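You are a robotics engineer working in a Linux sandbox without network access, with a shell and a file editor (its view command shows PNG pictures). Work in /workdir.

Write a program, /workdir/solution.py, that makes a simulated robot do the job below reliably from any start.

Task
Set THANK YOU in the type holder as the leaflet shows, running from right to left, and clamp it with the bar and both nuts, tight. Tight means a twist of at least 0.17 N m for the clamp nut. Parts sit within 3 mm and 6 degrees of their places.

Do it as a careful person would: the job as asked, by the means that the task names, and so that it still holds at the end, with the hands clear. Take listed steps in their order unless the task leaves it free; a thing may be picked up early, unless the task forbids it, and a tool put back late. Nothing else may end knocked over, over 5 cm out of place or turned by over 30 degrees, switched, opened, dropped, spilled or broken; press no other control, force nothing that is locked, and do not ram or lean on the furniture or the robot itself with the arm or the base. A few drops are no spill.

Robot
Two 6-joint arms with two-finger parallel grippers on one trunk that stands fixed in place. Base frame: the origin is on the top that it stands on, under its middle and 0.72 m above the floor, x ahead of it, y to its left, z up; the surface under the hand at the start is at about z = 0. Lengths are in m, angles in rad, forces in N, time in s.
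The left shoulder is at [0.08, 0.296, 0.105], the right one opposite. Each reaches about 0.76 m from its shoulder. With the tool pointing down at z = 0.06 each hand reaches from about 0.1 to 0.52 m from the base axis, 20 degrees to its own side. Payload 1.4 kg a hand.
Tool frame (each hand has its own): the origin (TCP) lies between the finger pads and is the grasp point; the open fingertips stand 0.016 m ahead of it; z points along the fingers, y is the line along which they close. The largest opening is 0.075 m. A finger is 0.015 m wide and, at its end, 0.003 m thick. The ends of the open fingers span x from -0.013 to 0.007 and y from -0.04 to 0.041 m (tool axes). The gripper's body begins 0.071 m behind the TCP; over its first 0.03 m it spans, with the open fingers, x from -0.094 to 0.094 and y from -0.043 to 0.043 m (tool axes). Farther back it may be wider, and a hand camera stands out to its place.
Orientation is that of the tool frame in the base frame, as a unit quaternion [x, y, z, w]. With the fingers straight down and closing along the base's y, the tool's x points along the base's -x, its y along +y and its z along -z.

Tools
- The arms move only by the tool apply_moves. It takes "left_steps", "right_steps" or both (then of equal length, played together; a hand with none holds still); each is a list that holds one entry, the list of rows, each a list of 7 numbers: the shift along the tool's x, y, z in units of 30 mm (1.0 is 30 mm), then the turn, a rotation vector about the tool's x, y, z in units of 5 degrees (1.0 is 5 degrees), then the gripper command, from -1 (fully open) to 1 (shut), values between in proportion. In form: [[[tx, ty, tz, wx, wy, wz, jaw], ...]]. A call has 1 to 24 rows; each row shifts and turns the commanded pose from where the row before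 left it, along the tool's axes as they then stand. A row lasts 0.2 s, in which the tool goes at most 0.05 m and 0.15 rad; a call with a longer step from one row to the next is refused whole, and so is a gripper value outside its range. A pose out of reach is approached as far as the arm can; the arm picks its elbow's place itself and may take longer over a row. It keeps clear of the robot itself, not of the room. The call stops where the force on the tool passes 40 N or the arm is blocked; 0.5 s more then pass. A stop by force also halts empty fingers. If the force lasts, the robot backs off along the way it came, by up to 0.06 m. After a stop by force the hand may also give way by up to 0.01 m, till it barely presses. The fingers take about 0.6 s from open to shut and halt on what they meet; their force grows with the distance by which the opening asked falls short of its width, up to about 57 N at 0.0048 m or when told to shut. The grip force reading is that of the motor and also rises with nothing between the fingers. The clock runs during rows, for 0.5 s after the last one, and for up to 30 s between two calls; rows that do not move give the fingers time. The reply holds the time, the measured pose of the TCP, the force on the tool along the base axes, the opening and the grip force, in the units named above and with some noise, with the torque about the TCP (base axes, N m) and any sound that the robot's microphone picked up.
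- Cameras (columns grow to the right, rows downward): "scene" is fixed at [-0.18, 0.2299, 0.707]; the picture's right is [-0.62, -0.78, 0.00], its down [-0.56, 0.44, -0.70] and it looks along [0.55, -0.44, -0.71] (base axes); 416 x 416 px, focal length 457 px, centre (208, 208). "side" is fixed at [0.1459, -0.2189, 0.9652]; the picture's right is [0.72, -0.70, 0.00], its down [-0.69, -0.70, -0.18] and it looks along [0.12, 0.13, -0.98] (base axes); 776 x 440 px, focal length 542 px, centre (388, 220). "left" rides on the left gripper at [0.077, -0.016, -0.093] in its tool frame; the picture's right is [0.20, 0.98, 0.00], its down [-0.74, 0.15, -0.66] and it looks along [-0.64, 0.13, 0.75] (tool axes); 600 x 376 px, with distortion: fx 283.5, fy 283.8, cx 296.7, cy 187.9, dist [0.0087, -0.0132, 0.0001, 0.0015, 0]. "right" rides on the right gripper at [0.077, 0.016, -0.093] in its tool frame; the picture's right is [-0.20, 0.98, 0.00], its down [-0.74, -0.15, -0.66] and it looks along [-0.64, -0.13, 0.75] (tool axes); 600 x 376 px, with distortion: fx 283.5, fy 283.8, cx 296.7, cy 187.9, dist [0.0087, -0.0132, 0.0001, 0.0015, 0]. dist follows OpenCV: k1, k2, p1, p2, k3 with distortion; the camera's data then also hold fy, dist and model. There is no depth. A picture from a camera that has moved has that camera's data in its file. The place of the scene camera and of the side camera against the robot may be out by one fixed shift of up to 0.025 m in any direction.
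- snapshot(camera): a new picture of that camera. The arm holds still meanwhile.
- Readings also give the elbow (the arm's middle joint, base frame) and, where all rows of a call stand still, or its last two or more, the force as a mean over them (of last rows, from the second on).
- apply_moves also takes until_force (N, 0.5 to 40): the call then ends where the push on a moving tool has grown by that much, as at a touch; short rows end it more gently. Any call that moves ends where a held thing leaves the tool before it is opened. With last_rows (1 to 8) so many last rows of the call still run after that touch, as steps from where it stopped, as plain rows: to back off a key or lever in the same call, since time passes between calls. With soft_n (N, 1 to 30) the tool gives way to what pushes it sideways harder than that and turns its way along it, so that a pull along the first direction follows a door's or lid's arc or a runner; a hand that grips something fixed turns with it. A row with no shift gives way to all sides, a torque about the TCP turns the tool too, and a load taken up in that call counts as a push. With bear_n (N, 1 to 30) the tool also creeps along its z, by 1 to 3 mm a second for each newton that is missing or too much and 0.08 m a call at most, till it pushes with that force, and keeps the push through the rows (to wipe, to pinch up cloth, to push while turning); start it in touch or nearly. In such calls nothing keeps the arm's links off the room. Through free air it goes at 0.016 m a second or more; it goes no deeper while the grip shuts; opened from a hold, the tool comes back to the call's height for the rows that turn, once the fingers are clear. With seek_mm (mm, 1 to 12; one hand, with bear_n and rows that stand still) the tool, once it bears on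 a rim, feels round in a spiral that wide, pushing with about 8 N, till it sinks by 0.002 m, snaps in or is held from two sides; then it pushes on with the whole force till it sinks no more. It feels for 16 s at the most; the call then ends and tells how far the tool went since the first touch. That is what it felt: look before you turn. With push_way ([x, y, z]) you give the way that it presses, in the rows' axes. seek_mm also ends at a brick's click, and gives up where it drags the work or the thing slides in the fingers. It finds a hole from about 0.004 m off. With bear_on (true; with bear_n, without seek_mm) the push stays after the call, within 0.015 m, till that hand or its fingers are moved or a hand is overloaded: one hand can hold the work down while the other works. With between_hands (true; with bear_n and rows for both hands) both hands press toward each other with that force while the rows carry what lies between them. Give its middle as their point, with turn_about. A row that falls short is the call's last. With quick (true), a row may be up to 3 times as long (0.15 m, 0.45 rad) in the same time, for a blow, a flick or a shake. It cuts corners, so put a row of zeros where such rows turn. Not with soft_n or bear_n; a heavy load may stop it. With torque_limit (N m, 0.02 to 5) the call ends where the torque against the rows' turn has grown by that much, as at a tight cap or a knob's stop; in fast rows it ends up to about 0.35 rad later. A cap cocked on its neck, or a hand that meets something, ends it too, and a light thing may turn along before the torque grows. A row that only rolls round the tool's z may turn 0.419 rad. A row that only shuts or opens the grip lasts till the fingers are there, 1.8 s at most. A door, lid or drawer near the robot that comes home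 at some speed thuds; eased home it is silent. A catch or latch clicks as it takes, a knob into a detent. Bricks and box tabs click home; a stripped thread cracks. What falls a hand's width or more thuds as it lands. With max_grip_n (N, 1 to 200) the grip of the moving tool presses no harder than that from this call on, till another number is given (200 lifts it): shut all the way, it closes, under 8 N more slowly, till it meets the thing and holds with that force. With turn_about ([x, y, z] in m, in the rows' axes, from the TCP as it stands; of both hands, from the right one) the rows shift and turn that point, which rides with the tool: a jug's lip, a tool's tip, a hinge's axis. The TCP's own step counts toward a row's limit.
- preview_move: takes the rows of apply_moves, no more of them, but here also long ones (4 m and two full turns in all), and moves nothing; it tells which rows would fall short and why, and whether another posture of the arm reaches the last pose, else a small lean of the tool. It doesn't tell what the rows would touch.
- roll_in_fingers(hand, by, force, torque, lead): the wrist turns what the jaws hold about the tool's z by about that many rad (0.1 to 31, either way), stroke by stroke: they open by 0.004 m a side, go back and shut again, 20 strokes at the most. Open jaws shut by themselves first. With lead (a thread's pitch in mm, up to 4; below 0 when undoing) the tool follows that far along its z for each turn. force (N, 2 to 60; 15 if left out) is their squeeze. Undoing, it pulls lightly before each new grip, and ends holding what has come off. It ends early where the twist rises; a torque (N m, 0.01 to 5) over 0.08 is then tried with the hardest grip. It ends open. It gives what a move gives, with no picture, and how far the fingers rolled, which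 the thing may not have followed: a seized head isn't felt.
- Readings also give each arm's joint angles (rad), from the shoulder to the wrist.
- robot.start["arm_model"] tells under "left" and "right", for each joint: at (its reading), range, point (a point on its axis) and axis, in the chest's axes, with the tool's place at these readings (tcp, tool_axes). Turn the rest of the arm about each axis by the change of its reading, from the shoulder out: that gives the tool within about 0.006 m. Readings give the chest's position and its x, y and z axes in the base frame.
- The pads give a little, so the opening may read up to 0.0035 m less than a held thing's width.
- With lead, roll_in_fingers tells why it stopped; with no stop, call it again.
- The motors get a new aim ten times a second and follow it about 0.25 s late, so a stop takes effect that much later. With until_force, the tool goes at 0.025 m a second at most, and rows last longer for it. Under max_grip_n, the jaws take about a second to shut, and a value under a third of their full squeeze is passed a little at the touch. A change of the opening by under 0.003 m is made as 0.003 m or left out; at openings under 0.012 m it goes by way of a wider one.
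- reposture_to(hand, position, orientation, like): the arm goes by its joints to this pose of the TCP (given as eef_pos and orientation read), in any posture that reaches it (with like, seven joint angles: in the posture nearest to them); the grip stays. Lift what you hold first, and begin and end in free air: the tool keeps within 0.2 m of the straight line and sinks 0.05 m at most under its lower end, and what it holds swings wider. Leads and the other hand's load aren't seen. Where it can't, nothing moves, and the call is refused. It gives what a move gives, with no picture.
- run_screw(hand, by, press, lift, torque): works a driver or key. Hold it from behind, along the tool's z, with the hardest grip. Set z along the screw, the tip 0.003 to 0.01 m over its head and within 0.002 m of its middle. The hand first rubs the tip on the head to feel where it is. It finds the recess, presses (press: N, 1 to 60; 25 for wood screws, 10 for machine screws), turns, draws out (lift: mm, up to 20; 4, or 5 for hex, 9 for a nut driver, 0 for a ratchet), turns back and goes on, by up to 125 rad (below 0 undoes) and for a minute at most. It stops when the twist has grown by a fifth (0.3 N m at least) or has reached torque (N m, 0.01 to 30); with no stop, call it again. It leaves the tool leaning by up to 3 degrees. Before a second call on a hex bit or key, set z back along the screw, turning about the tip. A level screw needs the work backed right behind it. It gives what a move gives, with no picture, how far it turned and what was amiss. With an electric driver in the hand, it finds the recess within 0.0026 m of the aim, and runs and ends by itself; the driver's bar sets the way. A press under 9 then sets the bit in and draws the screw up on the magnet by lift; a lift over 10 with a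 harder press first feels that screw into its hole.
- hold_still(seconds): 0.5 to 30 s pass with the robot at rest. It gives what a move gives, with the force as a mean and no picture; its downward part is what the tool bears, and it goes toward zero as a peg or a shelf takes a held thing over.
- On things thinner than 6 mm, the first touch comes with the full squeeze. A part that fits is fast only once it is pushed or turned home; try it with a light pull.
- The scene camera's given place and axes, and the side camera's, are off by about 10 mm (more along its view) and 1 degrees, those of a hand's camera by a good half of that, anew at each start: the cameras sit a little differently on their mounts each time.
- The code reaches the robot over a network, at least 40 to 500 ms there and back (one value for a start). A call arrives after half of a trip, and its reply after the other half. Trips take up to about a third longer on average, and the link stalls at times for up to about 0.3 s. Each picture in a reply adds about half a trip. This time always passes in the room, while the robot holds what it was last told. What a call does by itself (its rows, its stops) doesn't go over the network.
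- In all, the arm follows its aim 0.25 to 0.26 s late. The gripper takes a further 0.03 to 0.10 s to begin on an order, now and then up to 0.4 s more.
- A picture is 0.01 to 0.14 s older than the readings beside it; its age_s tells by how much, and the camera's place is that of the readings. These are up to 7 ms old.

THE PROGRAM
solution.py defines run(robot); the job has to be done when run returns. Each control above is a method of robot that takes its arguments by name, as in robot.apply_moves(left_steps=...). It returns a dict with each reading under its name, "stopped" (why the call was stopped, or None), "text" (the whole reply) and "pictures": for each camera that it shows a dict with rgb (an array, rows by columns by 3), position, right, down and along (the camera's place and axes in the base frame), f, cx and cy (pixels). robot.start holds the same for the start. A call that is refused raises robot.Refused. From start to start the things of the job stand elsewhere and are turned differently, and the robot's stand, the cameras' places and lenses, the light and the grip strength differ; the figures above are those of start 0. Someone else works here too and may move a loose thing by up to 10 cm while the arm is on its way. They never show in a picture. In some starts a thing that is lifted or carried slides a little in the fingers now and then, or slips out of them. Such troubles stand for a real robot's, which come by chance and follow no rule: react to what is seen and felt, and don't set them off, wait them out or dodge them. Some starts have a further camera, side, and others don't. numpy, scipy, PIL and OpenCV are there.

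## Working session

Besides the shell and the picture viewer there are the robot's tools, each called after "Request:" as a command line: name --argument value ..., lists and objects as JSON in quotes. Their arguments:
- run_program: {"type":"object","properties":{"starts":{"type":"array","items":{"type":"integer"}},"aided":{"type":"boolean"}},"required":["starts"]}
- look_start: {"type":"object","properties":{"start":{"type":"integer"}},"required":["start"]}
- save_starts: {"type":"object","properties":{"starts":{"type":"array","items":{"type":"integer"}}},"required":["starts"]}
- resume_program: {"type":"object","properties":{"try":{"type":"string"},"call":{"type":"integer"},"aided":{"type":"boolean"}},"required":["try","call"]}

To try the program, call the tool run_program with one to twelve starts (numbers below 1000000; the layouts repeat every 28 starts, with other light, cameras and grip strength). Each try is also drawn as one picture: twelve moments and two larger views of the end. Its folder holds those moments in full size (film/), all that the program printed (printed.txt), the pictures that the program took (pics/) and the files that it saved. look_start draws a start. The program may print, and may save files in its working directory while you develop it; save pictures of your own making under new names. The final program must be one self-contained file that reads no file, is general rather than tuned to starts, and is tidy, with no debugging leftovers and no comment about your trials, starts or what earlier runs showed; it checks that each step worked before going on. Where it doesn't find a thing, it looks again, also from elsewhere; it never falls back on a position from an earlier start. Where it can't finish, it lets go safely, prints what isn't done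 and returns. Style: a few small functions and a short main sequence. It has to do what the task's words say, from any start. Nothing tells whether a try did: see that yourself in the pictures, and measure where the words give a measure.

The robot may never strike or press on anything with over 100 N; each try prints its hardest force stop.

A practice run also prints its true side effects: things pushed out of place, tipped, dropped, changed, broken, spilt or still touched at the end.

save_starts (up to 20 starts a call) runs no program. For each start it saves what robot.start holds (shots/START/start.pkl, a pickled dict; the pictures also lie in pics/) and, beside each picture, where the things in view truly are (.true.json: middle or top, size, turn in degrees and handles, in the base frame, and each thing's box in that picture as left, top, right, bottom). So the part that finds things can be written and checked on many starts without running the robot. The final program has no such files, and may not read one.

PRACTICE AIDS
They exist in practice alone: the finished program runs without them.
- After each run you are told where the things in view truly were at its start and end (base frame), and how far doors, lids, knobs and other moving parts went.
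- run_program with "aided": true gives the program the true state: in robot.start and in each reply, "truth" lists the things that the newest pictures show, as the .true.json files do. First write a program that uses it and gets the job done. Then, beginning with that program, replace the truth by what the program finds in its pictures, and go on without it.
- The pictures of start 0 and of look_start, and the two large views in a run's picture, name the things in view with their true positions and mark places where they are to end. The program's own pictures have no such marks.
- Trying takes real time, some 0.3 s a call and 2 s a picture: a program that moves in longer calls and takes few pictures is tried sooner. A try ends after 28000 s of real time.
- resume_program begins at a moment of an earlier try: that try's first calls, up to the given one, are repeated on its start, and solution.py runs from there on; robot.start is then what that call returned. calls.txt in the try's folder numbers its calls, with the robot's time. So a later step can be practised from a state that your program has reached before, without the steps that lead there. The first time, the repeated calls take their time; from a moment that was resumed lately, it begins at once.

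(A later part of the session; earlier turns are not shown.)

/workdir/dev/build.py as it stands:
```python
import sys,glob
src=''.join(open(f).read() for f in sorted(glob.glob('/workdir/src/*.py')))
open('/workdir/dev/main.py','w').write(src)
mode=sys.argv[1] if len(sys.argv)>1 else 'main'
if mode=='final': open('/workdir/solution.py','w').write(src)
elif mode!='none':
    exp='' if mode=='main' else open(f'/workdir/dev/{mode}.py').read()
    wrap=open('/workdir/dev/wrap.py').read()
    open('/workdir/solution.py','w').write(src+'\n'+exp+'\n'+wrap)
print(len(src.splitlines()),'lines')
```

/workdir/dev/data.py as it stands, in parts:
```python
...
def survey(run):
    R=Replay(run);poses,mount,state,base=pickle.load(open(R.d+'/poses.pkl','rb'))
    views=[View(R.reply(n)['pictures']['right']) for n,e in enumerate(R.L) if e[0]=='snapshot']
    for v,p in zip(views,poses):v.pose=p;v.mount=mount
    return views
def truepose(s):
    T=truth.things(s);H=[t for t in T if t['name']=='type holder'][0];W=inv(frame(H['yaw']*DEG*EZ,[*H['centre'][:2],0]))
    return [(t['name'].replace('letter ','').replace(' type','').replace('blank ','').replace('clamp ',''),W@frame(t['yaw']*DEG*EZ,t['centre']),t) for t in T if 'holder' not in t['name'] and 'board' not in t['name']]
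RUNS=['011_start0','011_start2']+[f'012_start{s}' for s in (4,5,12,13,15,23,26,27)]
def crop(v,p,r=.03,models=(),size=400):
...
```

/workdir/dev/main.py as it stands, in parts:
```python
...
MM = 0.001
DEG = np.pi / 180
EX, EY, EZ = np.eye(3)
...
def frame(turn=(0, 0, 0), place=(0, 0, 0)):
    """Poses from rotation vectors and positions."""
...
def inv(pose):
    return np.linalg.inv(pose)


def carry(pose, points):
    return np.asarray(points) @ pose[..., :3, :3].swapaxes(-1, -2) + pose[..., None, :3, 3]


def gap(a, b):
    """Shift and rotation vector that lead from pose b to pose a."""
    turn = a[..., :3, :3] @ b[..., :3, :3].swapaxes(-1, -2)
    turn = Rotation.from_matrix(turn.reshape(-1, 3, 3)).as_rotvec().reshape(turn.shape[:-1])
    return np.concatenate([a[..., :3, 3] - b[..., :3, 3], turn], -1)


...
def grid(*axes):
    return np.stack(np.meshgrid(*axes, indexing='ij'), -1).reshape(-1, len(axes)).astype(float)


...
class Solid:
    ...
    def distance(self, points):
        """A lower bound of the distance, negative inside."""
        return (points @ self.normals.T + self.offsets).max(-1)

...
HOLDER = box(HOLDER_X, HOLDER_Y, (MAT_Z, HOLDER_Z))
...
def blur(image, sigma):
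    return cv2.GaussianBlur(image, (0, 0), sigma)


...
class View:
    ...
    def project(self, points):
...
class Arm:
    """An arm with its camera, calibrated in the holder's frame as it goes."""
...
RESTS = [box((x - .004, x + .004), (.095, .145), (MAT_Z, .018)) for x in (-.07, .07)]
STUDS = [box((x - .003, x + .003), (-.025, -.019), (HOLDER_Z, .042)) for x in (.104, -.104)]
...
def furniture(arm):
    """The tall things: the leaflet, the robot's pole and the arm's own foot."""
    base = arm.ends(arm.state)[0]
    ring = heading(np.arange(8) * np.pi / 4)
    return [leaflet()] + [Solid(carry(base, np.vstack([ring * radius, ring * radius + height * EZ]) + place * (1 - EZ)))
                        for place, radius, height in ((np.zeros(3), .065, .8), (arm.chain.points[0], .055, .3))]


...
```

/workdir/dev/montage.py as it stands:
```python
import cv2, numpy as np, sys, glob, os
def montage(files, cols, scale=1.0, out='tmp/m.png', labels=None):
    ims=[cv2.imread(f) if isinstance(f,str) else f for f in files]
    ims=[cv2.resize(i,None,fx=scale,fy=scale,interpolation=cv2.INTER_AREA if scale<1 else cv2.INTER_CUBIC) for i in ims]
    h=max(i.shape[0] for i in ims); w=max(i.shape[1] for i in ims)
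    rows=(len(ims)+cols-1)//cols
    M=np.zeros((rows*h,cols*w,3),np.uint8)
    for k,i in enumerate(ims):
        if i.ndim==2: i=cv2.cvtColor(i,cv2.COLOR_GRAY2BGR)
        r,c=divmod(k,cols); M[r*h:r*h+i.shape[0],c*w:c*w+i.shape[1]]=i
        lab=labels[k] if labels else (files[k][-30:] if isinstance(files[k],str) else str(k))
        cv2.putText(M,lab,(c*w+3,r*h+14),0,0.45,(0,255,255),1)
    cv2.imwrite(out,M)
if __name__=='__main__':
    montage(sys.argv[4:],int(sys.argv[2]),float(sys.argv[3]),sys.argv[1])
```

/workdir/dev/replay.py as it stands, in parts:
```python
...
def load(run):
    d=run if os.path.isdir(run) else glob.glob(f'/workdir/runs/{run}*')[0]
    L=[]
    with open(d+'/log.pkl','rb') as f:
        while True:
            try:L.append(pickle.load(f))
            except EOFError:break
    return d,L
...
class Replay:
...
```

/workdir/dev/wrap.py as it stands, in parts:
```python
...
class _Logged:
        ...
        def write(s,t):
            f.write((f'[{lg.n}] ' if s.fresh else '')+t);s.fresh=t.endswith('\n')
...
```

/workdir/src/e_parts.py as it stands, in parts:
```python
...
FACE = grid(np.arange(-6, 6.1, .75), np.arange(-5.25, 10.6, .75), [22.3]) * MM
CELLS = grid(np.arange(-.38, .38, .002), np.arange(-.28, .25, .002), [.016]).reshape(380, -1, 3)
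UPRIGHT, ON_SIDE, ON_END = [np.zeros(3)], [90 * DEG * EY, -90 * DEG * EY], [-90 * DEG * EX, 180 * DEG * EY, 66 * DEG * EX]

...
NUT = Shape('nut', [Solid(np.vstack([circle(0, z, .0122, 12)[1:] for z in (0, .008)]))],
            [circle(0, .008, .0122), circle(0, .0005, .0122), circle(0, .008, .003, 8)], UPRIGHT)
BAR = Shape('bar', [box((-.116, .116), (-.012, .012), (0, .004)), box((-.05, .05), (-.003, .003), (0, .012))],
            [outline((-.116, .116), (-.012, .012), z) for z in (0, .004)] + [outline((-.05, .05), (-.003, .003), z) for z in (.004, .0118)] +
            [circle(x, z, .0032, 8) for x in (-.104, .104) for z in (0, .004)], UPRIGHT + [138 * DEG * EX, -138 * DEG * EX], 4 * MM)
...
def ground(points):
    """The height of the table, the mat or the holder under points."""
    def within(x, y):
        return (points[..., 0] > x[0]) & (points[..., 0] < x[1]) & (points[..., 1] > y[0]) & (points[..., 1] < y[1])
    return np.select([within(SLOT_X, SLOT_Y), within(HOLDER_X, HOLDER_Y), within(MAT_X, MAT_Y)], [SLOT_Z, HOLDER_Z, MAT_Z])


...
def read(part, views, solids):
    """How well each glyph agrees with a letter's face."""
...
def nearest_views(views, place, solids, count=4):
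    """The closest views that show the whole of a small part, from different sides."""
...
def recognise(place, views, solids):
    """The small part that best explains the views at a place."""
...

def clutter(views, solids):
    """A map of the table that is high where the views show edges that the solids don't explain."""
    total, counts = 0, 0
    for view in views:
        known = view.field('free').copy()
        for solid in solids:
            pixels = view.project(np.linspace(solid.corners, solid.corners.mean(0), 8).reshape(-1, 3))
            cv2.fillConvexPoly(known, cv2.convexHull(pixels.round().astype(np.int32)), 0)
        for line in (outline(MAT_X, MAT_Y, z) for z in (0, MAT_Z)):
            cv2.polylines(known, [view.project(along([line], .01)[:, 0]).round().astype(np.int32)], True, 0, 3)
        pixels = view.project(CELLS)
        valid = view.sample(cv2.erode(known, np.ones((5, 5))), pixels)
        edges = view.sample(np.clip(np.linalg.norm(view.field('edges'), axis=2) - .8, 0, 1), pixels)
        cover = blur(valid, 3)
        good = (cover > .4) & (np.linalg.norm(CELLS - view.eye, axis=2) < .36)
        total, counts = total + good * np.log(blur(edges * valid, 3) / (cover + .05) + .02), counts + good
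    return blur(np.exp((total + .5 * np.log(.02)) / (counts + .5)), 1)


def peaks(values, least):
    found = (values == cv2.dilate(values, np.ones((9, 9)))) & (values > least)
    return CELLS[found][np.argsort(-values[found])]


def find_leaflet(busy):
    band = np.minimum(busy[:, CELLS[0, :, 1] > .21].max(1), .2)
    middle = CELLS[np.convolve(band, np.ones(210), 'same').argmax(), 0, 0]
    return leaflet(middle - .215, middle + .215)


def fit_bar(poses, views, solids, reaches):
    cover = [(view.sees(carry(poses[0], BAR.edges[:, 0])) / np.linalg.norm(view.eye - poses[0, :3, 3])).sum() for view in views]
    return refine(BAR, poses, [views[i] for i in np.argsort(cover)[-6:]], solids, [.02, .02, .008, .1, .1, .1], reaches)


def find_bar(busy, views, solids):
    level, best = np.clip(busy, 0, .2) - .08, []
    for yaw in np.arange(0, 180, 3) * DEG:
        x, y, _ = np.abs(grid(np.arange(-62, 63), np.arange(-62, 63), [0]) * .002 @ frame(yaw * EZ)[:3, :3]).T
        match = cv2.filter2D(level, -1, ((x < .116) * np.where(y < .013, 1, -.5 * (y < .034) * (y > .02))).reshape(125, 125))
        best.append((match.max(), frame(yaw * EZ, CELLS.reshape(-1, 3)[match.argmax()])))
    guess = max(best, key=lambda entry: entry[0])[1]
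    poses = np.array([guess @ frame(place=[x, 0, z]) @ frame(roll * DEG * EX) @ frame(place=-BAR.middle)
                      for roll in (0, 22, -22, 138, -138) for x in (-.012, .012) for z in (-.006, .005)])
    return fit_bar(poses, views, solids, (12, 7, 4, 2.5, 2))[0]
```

```bash
cd /workdir; python3 - <<'EOF'
s=open('src/e_parts.py').read()
s=s.replace("""CELLS = grid(np.arange(-.38, .38, .002), np.arange(-.28, .25, .002), [.016]).reshape(380, -1, 3)
""","")
s=s.replace("def clutter(",'''CELLS = grid(np.arange(-.38, .38, .002), np.arange(-.28, .25, .002), [0]).reshape(380, -1, 3)
CELLS[..., 2] = blur(np.where(ground(CELLS) > 0, .018, .008), 2)


def clutter(''')
a=s.index("def find_bar(")
s=s[:a]+'''def find_bar(busy, views, solids):
    """The bar is the longest stretch of clutter that its edges fit."""
    level, guesses, bars = np.clip(busy, 0, .15) - .06, [], []
    for yaw in np.arange(0, 180, 3) * DEG:
        x, y, _ = np.abs(grid(np.arange(-66, 67), np.arange(-66, 67), [0]) * .002 @ frame(yaw * EZ)[:3, :3]).T
        match = cv2.filter2D(level, -1, (np.where(x < .116, 1., -1. * (x < .13)) * (y < .012)).reshape(133, 133))
        guesses += [(match[tuple(cell)], frame(yaw * EZ, CELLS[tuple(cell)])) for cell in np.argwhere(match == cv2.dilate(match, np.ones((21, 21))))]
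    guesses = [guess for _, guess in sorted(guesses, key=lambda entry: -entry[0])[:200]]
    while guesses and len(bars) < 3 and not any(bar.support > .68 for bar in bars):
        guess = guesses[0]
        poses = np.array([guess @ frame(place=[0, 0, z]) @ frame(roll * DEG * EX) @ frame(place=-BAR.middle)
                          for roll in (0, 22, -22, 138, -138) for z in (-.004, .005)])
        pose = fit_bar(poses, views, solids, (12, 7, 4, 2.5))[0].pose
        bars.append(fit_bar(pose @ frame(place=np.arange(-24, 25, 6)[:, None] * MM * EX), views, solids, (6, 3, 2))[0])
        guesses = [other for other in guesses if np.abs(carry(inv(guess) @ other, [[.1, 0, 0], [-.1, 0, 0]])[:, 1]).max() > .02]
    return max(bars, key=lambda bar: bar.score)
'''
s=s.replace("""            pixels = view.project(np.linspace(solid.corners, solid.corners.mean(0), 8).reshape(-1, 3))
            cv2.fillConvexPoly(known, cv2.convexHull(pixels.round().astype(np.int32)), 0)
""","""            cv2.fillConvexPoly(known, cv2.convexHull(view.project(solid.corners).round().astype(np.int32)), 0)
""")
open('src/e_parts.py','w').write(s)
EOF
python3 dev/build.py none; cd dev; cat >> data.py <<'EOF'
def armof(run):
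    R=Replay(run);poses,mount,state,base=pickle.load(open(R.d+'/poses.pkl','rb'));A=Arm(R,'right',inv(base));A.state=state;A.mount=mount;return A
def tilt(p):return np.degrees(np.arccos(np.clip(p[2,2],-1,1)))
EOF
cat > v2.py <<'EOF'
from data import *
ims=[]
for run in [RUNS[int(i)] for i in sys.argv[1:]]:
    views=survey(run);t0=time.time();fixed=[HOLDER,*RESTS,*STUDS];T=truepose(int(run.split('start')[1]));A=armof(run)
    busy=clutter(views,fixed);lf=find_leaflet(busy)
    mask=np.all([s.distance(CELLS)>m for s,m in zip([lf]+furniture(A)[1:],(.008,.008,-1))],0)&(np.linalg.norm((CELLS-carry(A.base,A.chain.points)[0])[...,:2],axis=-1)>.06)
    bar=find_bar(busy*mask,views,fixed);tb=[e for e in T if e[0]=='bar'][0]
    print(run,'leaf',lf.corners[:,0].mean().round(3),'bar',(bar.middle-tb[1][:3,3])*1000,round(tilt(bar.pose)),tb[2]['tilt'],round(bar.score),round(bar.support,2),round(time.time()-t0,1))
    busy=clutter(views,fixed+bar.solids)*mask
    P=peaks(busy,.07);seen=set();false=[];true=[]
    for c in P:
        d=[np.linalg.norm((c-p[:3,3])[:2]) if n!='bar' else 1 for n,p,t in T];k=np.argmin(d);n,p,t=T[k]
        vs=nearest_views(views,c,fixed+bar.solids)
        if not vs: print('   ',n,round(d[k]*1000),'no views');continue
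        parts=recognise(c,vs,fixed+bar.solids);b=parts[0];e=(b.middle-p[:3,3])*1000
        if d[k]>.018 or k in seen: false.append(f'{b.shape.name}:{b.score:.0f}/{b.support:.2f}@{c[0]:.2f},{c[1]:.2f}');continue
        seen.add(k);true.append((round(b.support,2),round(b.score)))
        ya=lambda M:np.degrees(np.arctan2(M[1,0],M[0,0]));dy=(ya(b.pose)-ya(p)+180)%360-180
        other=[q for q in parts if (q.shape.name in('nut','spacer'))!=(b.shape.name in('nut','spacer')) or (q.shape is not b.shape and b.shape.name in('nut','spacer')) or np.linalg.norm(gap(q.pose,b.pose)[3:])>.4 and b.shape is not NUT][0]
        ok=b.shape.name.lower()==n and np.linalg.norm(e)<2.5 and abs(tilt(b.pose)-t['tilt'])<6 and (n=='nut' or t['tilt']>80 or abs(dy)<5)
        if not ok or b.score-other.score<.2*b.score:
            print('   ','ok ' if ok else 'BAD',n,'peak',round(d[k]*1000),len(vs),'->',b.shape.name,e,'tilt',round(tilt(b.pose)),t['tilt'],'dy',round(dy),'score',round(b.score),round(b.support,2),'next',other.shape.name,round(other.score),round(tilt(other.pose)))
            if not ok: ims+=[crop(v,b.middle,.025,[b],200) for v in (vs*4)[:4]]
    print('   time',round(time.time()-t0,1),'missed',[T[k][0] for k in range(len(T)) if k not in seen and T[k][0]!='bar'],'false',false,'weakest',[(float(a),b) for a,b in sorted(true)[:2]])
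if ims:montage(ims,8,1,f'../tmp/m{sys.argv[1]}.png')
EOF
export OMP_NUM_THREADS=1; python3 v2.py 0 1 2 3 4 > ../tmp/o1 2>&1 & python3 v2.py 5 6 7 8 9 > ../tmp/o2 2>&1; wait; cat ../tmp/o1 ../tmp/o2
```

```text
909 lines
011_start0 leaf 0.022 bar [ 10.25  -8.66 -11.83] 134 5 92 0.45 4.4
    BAD y peak 17 4 -> Y [ 1.86  2.35 -4.93] tilt 1 0 dy 0 score 37 0.46 next unread letter 24 178
    nut 118 no views
    nut 49 no views
    spacer 250 no views
    n 120 no views
    spacer 214 no views
    nut 30 no views
   time 48.4 missed [] false ['A:183/0.78@0.17,-0.05', 'spacer:2/0.36@-0.04,0.11', 'Y:132/0.74@0.25,-0.07', 'T:107/0.71@0.26,0.03', 'spacer:-2/0.34@0.22,0.20', 'spacer:0/0.35@-0.38,0.06', 'spacer:2/0.38@-0.37,-0.18', 'spacer:-20/0.22@-0.09,-0.23', 'unread letter:-25/0.22@0.10,0.20', 'unread letter:-19/0.24@0.13,0.20', 'unread letter:7/0.44@-0.37,-0.21', 'spacer:-15/0.25@0.07,0.20', 'unread letter:11/0.65@-0.33,-0.23', 'spacer:1/0.36@0.16,0.18', 'spacer:11/0.52@-0.28,-0.24', 'nut:-11/0.22@-0.13,-0.25', 'unread letter:10/0.50@-0.34,-0.19', 'unread letter:-24/0.23@0.04,0.20', 'spacer:-32/0.19@-0.03,0.20', 'spacer:-4/0.30@-0.25,-0.19', 'unread letter:-25/0.23@0.02,0.20', 'unread letter:-1/0.33@-0.36,-0.15', 'unread letter:-26/0.18@-0.11,0.20', 'spacer:-23/0.18@-0.07,0.20', 'nut:-25/0.16@-0.06,0.20', 'spacer:-4/0.33@-0.36,-0.12', 'unread letter:-3/0.32@-0.27,-0.20', 'spacer:2/0.36@0.08,0.10'] weakest [(0.46, 37), (0.68, 117)]
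011_start2 leaf -0.082 bar [-26.71  -0.36   0.5 ] 1 0 314 0.59 4.5
    BAD y peak 10 4 -> unread letter [-0.36 -1.07 -0.71] tilt 86 90 dy 108 score 70 0.67 next unread letter 46 92
    spacer 183 no views
    spacer 152 no views
    u 64 no views
    n 146 no views
    o 49 no views
   time 43.9 missed [] false ['N:147/0.73@0.17,0.09', 'O:177/0.75@-0.15,-0.04', 'unread letter:-7/0.29@-0.10,0.20', 'spacer:3/0.36@-0.27,0.20', 'spacer:-2/0.34@-0.17,0.20', 'unread letter:14/0.41@0.11,0.11', 'spacer:-6/0.30@0.02,0.20', 'unread letter:-6/0.30@-0.01,0.20', 'spacer:-12/0.25@-0.05,0.20', 'spacer:-7/0.30@-0.02,0.20', 'nut:1/0.35@0.38,0.25', 'unread letter:-3/0.32@-0.20,0.20', 'spacer:-33/0.20@-0.04,-0.21', 'spacer:-13/0.25@0.15,-0.21', 'spacer:-1/0.33@0.10,-0.26', 'unread letter:-12/0.29@0.10,-0.20', 'spacer:-2/0.31@0.11,-0.28', 'spacer:-18/0.25@0.11,-0.19', 'spacer:-32/0.20@-0.01,-0.19', 'spacer:7/0.44@0.08,-0.28', 'nut:-12/0.26@0.24,0.17', 'spacer:12/0.44@0.14,0.25', 'nut:7/0.40@0.13,0.17', 'spacer:-4/0.31@-0.02,-0.22', 'unread letter:1/0.35@-0.31,0.25', 'spacer:-18/0.24@-0.32,0.25'] weakest [(0.64, 104), (0.67, 70)]
012_start4 leaf 0.004 bar [  1.14 -12.21  10.21] 138 138 90 0.45 4.3
    nut 155 no views
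    k 170 no views
    nut 176 no views
    n 163 no views
    n 175 no views
    spacer 148 no views
    n 131 no views
   time 34.1 missed [] false ['spacer:3/0.38@-0.37,-0.17', 'spacer:6/0.39@0.12,0.20', 'spacer:-9/0.29@-0.38,0.07', 'spacer:-4/0.29@-0.06,0.19', 'spacer:8/0.42@-0.34,-0.19', 'unread letter:-9/0.27@-0.09,-0.23', 'unread letter:9/0.46@0.38,0.24', 'unread letter:9/0.68@-0.37,-0.07', 'spacer:-1/0.32@-0.13,-0.28', 'spacer:4/0.40@-0.13,-0.25', 'unread letter:-1/0.34@-0.26,-0.19', 'unread letter:12/0.72@0.06,0.18', 'spacer:7/0.41@-0.22,0.25', 'spacer:-5/0.31@-0.11,0.20', 'spacer:-17/0.22@-0.06,-0.25', 'spacer:-6/0.30@-0.28,-0.20', 'spacer:-1/0.34@-0.36,-0.12', 'spacer:2/0.36@0.28,0.06', 'spacer:-19/0.26@-0.11,-0.18', 'nut:8/0.43@0.24,0.17', 'spacer:-27/0.21@0.16,0.20'] weakest [(0.58, 80), (0.69, 122)]
012_start5 leaf -0.004 bar [12.38  6.75 -2.44] 23 23 45 0.39 4.5
    ok  n peak 5 4 -> N [-0.09 -0.55 -0.3 ] tilt 0 0 dy 0 score 104 0.66 next N 90 4
    BAD t peak 8 4 -> unread letter [-0.86 -0.58 -1.39] tilt 85 90 dy -162 score 38 0.57 next spacer 22 82
    u 148 no views
    nut 146 no views
    spacer 262 no views
    spacer 245 no views
    nut 66 no views
    nut 57 no views
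    o 39 no views
    o 49 no views
   time 46.0 missed [] false ['unread letter:4/0.36@-0.09,0.10', 'unread letter:-7/0.32@-0.27,-0.09', 'nut:2/0.37@0.38,0.24', 'spacer:0/0.35@-0.30,-0.09', 'spacer:-16/0.27@-0.10,-0.23', 'unread letter:6/0.48@-0.34,-0.22', 'unread letter:-2/0.33@-0.28,-0.24', 'spacer:-6/0.31@-0.13,-0.25', 'nut:52/0.82@0.15,0.15', 'unread letter:9/0.49@-0.38,0.05', 'spacer:-3/0.28@0.14,0.20', 'nut:29/0.56@-0.04,0.17', 'unread letter:-0/0.35@-0.06,-0.25', 'unread letter:4/0.40@-0.23,0.25', 'nut:35/0.61@0.01,0.17', 'spacer:3/0.37@0.04,0.17', 'spacer:-1/0.34@-0.06,0.05', 'nut:10/0.45@0.18,0.17', 'spacer:-30/0.21@-0.24,-0.17', 'unread letter:-3/0.34@-0.02,0.05'] weakest [(0.57, 38), (0.61, 49)]
012_start12 leaf -0.004 bar [ 0.23 -0.17  0.15] 0 0 459 0.71 3.3
    ok  spacer peak 13 4 -> spacer [-0.41 -0.26  0.09] tilt 92 90 dy 134 score 53 0.66 next unread letter 46 90
    ok  spacer peak 9 3 -> spacer [-0.45 -0.02 -0.14] tilt 89 90 dy -72 score 55 0.65 next unread letter 51 91
    spacer 235 no views
    nut 61 no views
   time 36.4 missed [] false ['K:139/0.69@-0.22,0.01', 'spacer:2/0.37@-0.37,-0.17', 'nut:-6/0.29@-0.35,-0.15', 'spacer:53/0.66@0.28,0.13', 'spacer:1/0.36@0.38,0.25', 'spacer:57/0.66@-0.14,-0.09', 'spacer:2/0.37@-0.38,0.06', 'spacer:-15/0.25@-0.09,-0.23', 'spacer:3/0.39@-0.13,-0.25', 'spacer:0/0.35@-0.31,-0.19', 'spacer:-6/0.29@-0.26,-0.19', 'spacer:11/0.46@-0.23,0.25', 'spacer:3/0.39@-0.04,-0.26', 'unread letter:2/0.39@-0.03,-0.27', 'unread letter:-17/0.24@0.14,0.20', 'spacer:-7/0.19@-0.38,-0.23', 'spacer:-6/0.31@0.18,0.20', 'spacer:-13/0.26@-0.03,0.17', 'spacer:-10/0.29@-0.01,0.17'] weakest [(0.55, 84), (0.65, 55)]
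012_start13 leaf -0.066 bar [ 0.05 -0.3  -0.05] 3 3 653 0.82 4.0
    BAD nut peak 3 4 -> spacer [ 3.13 -1.01  1.19] tilt 53 41 dy 119 score 23 0.47 next spacer 21 55
    u 120 no views
    u 83 no views
    nut 102 no views
    nut 115 no views
    a 124 no views
   time 54.9 missed [] false ['spacer:-15/0.27@-0.19,0.20', 'spacer:5/0.39@-0.14,0.20', 'spacer:-2/0.34@-0.09,0.20', 'spacer:2/0.36@-0.11,0.20', 'unread letter:3/0.37@0.38,0.24', 'spacer:-7/0.30@-0.24,0.20', 'spacer:2/0.36@0.00,0.20', 'spacer:-15/0.26@-0.21,0.20', 'spacer:-5/0.32@0.13,0.20', 'unread letter:-23/0.23@-0.14,-0.18', 'spacer:-1/0.34@-0.18,-0.21', 'spacer:-12/0.28@-0.33,-0.04', 'spacer:8/0.43@-0.30,0.25', 'spacer:-10/0.29@0.09,0.06', 'spacer:-19/0.23@-0.10,-0.20', 'spacer:1/0.40@-0.02,-0.28', 'spacer:-16/0.26@-0.00,0.08', 'spacer:-14/0.27@0.01,0.08', 'spacer:-12/0.28@0.02,0.07', 'spacer:-10/0.30@0.05,0.11', 'unread letter:-1/0.34@0.23,0.17', 'unread letter:-9/0.23@-0.15,-0.24', 'spacer:-3/0.33@0.16,0.23', 'spacer:-28/0.21@0.03,-0.18', 'spacer:-35/0.20@0.01,-0.18', 'spacer:-1/0.34@0.04,0.17', 'spacer:-41/0.16@-0.30,-0.12', 'spacer:-13/0.28@0.09,-0.18', 'spacer:11/0.44@0.07,0.18', 'spacer:-28/0.21@-0.29,-0.11', 'spacer:-33/0.19@-0.05,-0.18'] weakest [(0.47, 23), (0.67, 121)]
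012_start15 leaf 0.01 bar [-4.66 -7.72 -2.83] 134 0 -65 0.28 4.4
    u 113 no views
    u 123 no views
    BAD t peak 14 4 -> unread letter [-1.23  0.27 -1.06] tilt 87 90 dy 110 score 48 0.65 next spacer 34 87
    nut 128 no views
    nut 157 no views
    u 68 no views
    a 91 no views
    spacer 164 no views
   time 65.5 missed [] false ['spacer:24/0.49@0.10,0.08', 'unread letter:45/0.64@0.28,0.04', 'unread letter:13/0.44@-0.11,0.13', 'spacer:10/0.45@-0.38,0.02', 'spacer:-10/0.29@-0.18,-0.16', 'spacer:-7/0.32@-0.14,-0.13', 'spacer:10/0.43@-0.09,-0.25', 'unread letter:-7/0.32@-0.06,-0.22', 'unread letter:-4/0.33@-0.06,-0.20', 'spacer:-16/0.27@-0.04,-0.23', 'spacer:16/0.48@-0.21,0.25', 'spacer:11/0.44@-0.21,0.23', 'spacer:-10/0.28@-0.11,-0.26', 'unread letter:-23/0.20@-0.12,0.20', 'spacer:-19/0.23@-0.14,0.20', 'unread letter:-13/0.27@-0.07,0.20', 'spacer:-1/0.34@-0.08,0.14', 'spacer:2/0.36@-0.09,-0.28', 'unread letter:12/0.57@0.09,0.11', 'spacer:2/0.36@-0.33,-0.10', 'spacer:-20/0.23@-0.12,-0.28', 'spacer:-2/0.34@0.17,0.20', 'spacer:-11/0.28@-0.01,0.20', 'spacer:2/0.36@-0.08,0.05', 'spacer:1/0.35@-0.06,0.05', 'spacer:-13/0.27@-0.34,0.05', 'unread letter:-16/0.24@-0.38,0.06', 'nut:2/0.36@-0.04,0.17', 'spacer:-5/0.32@0.05,0.17', 'spacer:-12/0.29@-0.04,0.05', 'unread letter:-5/0.31@0.23,0.24', 'spacer:-5/0.32@0.18,0.16', 'unread letter:-16/0.27@0.03,0.20', 'spacer:-10/0.30@0.02,0.17', 'unread letter:5/0.37@0.09,0.17', 'spacer:3/0.37@0.01,0.05', 'nut:-9/0.29@-0.00,0.17', 'spacer:-15/0.24@-0.18,0.20', 'spacer:10/0.46@-0.10,0.05', 'spacer:-3/0.33@0.11,0.05'] weakest [(0.64, 61), (0.64, 72)]
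012_start23 leaf 0.004 bar [-25.81  -0.52   0.38] 0 0 257 0.59 4.6
    n 143 no views
    u 39 no views
    spacer 78 no views
   time 39.5 missed [] false ['unread letter:14/0.42@0.11,0.11', 'unread letter:5/0.38@-0.35,-0.15', 'spacer:4/0.40@-0.37,-0.17', 'spacer:-15/0.25@-0.09,-0.23', 'unread letter:-3/0.33@-0.30,-0.20', 'spacer:-7/0.28@-0.13,-0.25', 'spacer:-21/0.23@-0.02,0.10', 'spacer:-10/0.27@-0.27,-0.20', 'unread letter:-30/0.18@-0.03,0.20', 'unread letter:-8/0.27@-0.33,-0.24', 'spacer:-13/0.25@-0.31,-0.22', 'spacer:-2/0.34@0.28,0.05', 'unread letter:13/0.44@0.38,0.23', 'unread letter:12/0.51@-0.36,-0.11', 'spacer:-24/0.20@0.02,0.20', 'spacer:-7/0.21@-0.38,-0.23', 'spacer:-9/0.29@0.01,0.17', 'spacer:7/0.38@-0.26,0.17'] weakest [(0.64, 66), (0.66, 113)]
012_start26 leaf 0.022 bar [ 0.22 -0.01  0.44] 29 29 489 0.82 3.2
    BAD t peak 12 4 -> spacer [-1.02  0.44 -2.32] tilt 70 31 dy 177 score 10 0.41 next unread letter 8 68
    k 165 no views
    spacer 172 no views
    h 88 no views
   time 52.1 missed [] false ['spacer:7/0.53@-0.37,-0.16', 'spacer:3/0.37@-0.38,0.07', 'spacer:-9/0.28@-0.09,-0.23', 'unread letter:2/0.36@0.38,0.25', 'spacer:12/0.42@-0.11,0.17', 'spacer:-2/0.34@0.23,0.18', 'nut:9/0.43@0.14,0.18', 'spacer:-0/0.35@-0.13,-0.25', 'spacer:4/0.38@-0.20,0.25', 'spacer:-13/0.27@0.21,0.20', 'spacer:-5/0.31@-0.26,-0.19', 'nut:3/0.38@0.16,0.18', 'spacer:8/0.39@0.18,0.18', 'unread letter:-2/0.30@-0.38,-0.23', 'spacer:-2/0.32@-0.13,-0.28', 'spacer:0/0.35@-0.36,-0.12', 'spacer:0/0.35@-0.06,-0.25', 'spacer:-24/0.22@-0.30,-0.06', 'spacer:-4/0.32@-0.31,-0.20', 'spacer:3/0.37@-0.27,-0.20', 'spacer:-7/0.31@-0.18,0.16', 'spacer:-2/0.34@0.28,0.06', 'unread letter:-18/0.26@0.11,0.20', 'unread letter:-10/0.25@0.04,0.20', 'spacer:-5/0.30@0.14,0.20', 'spacer:-1/0.35@-0.28,0.06',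 'unread letter:-19/0.26@-0.12,-0.18', 'spacer:-16/0.27@-0.11,-0.18', 'spacer:6/0.38@-0.06,0.13'] weakest [(0.41, 10), (0.57, 83)]
012_start27 leaf 0.026 bar [ -6.18   9.89 -11.09] 118 0 117 0.45 4.5
    ok  o peak 6 4 -> O [-0.48 -0.37 -0.95] tilt 2 0 dy 1 score 117 0.63 next O 99 4
    ok  spacer peak 13 4 -> spacer [ 0.08 -0.01  0.24] tilt 1 0 dy -1 score 68 0.72 next spacer 57 177
    spacer 196 no views
    spacer 239 no views
    a 94 no views
    o 62 no views
   time 52.9 missed [] false ['Y:106/0.67@0.22,-0.04', 'spacer:60/0.61@-0.17,-0.09', 'unread letter:7/0.38@0.15,0.14', 'unread letter:-10/0.30@0.00,0.15', 'unread letter:10/0.58@-0.12,-0.26', 'spacer:2/0.36@0.04,0.15', 'spacer:-1/0.33@-0.07,-0.24', 'spacer:10/0.48@-0.35,-0.12', 'unread letter:28/0.49@0.16,0.15', 'spacer:-7/0.30@-0.18,-0.16', 'spacer:-7/0.30@-0.14,-0.13', 'unread letter:18/0.43@0.09,0.15', 'spacer:-36/0.17@-0.32,0.01', 'spacer:11/0.48@-0.13,-0.24', 'spacer:-3/0.31@-0.04,-0.23', 'spacer:-3/0.31@-0.38,0.02', 'spacer:-27/0.18@-0.16,-0.20', 'spacer:1/0.36@-0.07,-0.26', 'unread letter:-6/0.25@-0.02,-0.23', 'spacer:14/0.45@0.06,0.18', 'nut:6/0.49@0.38,0.23', 'spacer:-23/0.24@-0.30,-0.01', 'unread letter:-29/0.18@-0.07,0.20', 'spacer:-11/0.28@-0.20,0.25', 'spacer:-27/0.20@-0.16,0.20', 'unread letter:5/0.44@-0.08,-0.28', 'spacer:-19/0.23@-0.12,0.20', 'spacer:-17/0.25@0.00,0.20', 'spacer:-15/0.26@-0.02,0.20', 'spacer:10/0.43@-0.07,0.18', 'spacer:-12/0.24@-0.11,0.05', 'spacer:-37/0.19@-0.29,-0.07', 'nut:-8/0.29@-0.09,0.17', 'spacer:-25/0.23@0.19,0.20', 'spacer:-9/0.29@-0.08,0.16', 'unread letter:-7/0.32@-0.26,0.17', 'spacer:-15/0.27@0.05,0.20'] weakest [(0.6, 52), (0.63, 117)]
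```

```bash
cd /workdir && ls && wc -l src/*.py dev/*.py
```

```text
dev
pics
runs
shots
solution.py
src
start0
tmp
   154 src/a_geometry.py
   212 src/b_view.py
   174 src/c_arm.py
   131 src/d_motion.py
   238 src/e_parts.py
    10 dev/build.py
    24 dev/data.py
    39 dev/exp1.py
    12 dev/exp2.py
    52 dev/kin.py
   909 dev/main.py
    15 dev/montage.py
    24 dev/old.py
    44 dev/replay.py
    12 dev/t1.py
    25 dev/t10.py
    11 dev/t11.py
    61 dev/t2.py
    67 dev/t3.py
    26 dev/t4.py
    34 dev/t5.py
    29 dev/t6.py
    46 dev/t7.py
    22 dev/t8.py
    70 dev/t9.py
    24 dev/truth.py
    19 dev/u1.py
    12 dev/u2.py
    20 dev/u3.py
    45 dev/u4.py
    41 dev/u5.py
     8 dev/v1.py
    25 dev/v2.py
    68 dev/vis.py
    31 dev/wrap.py
  2734 total
```

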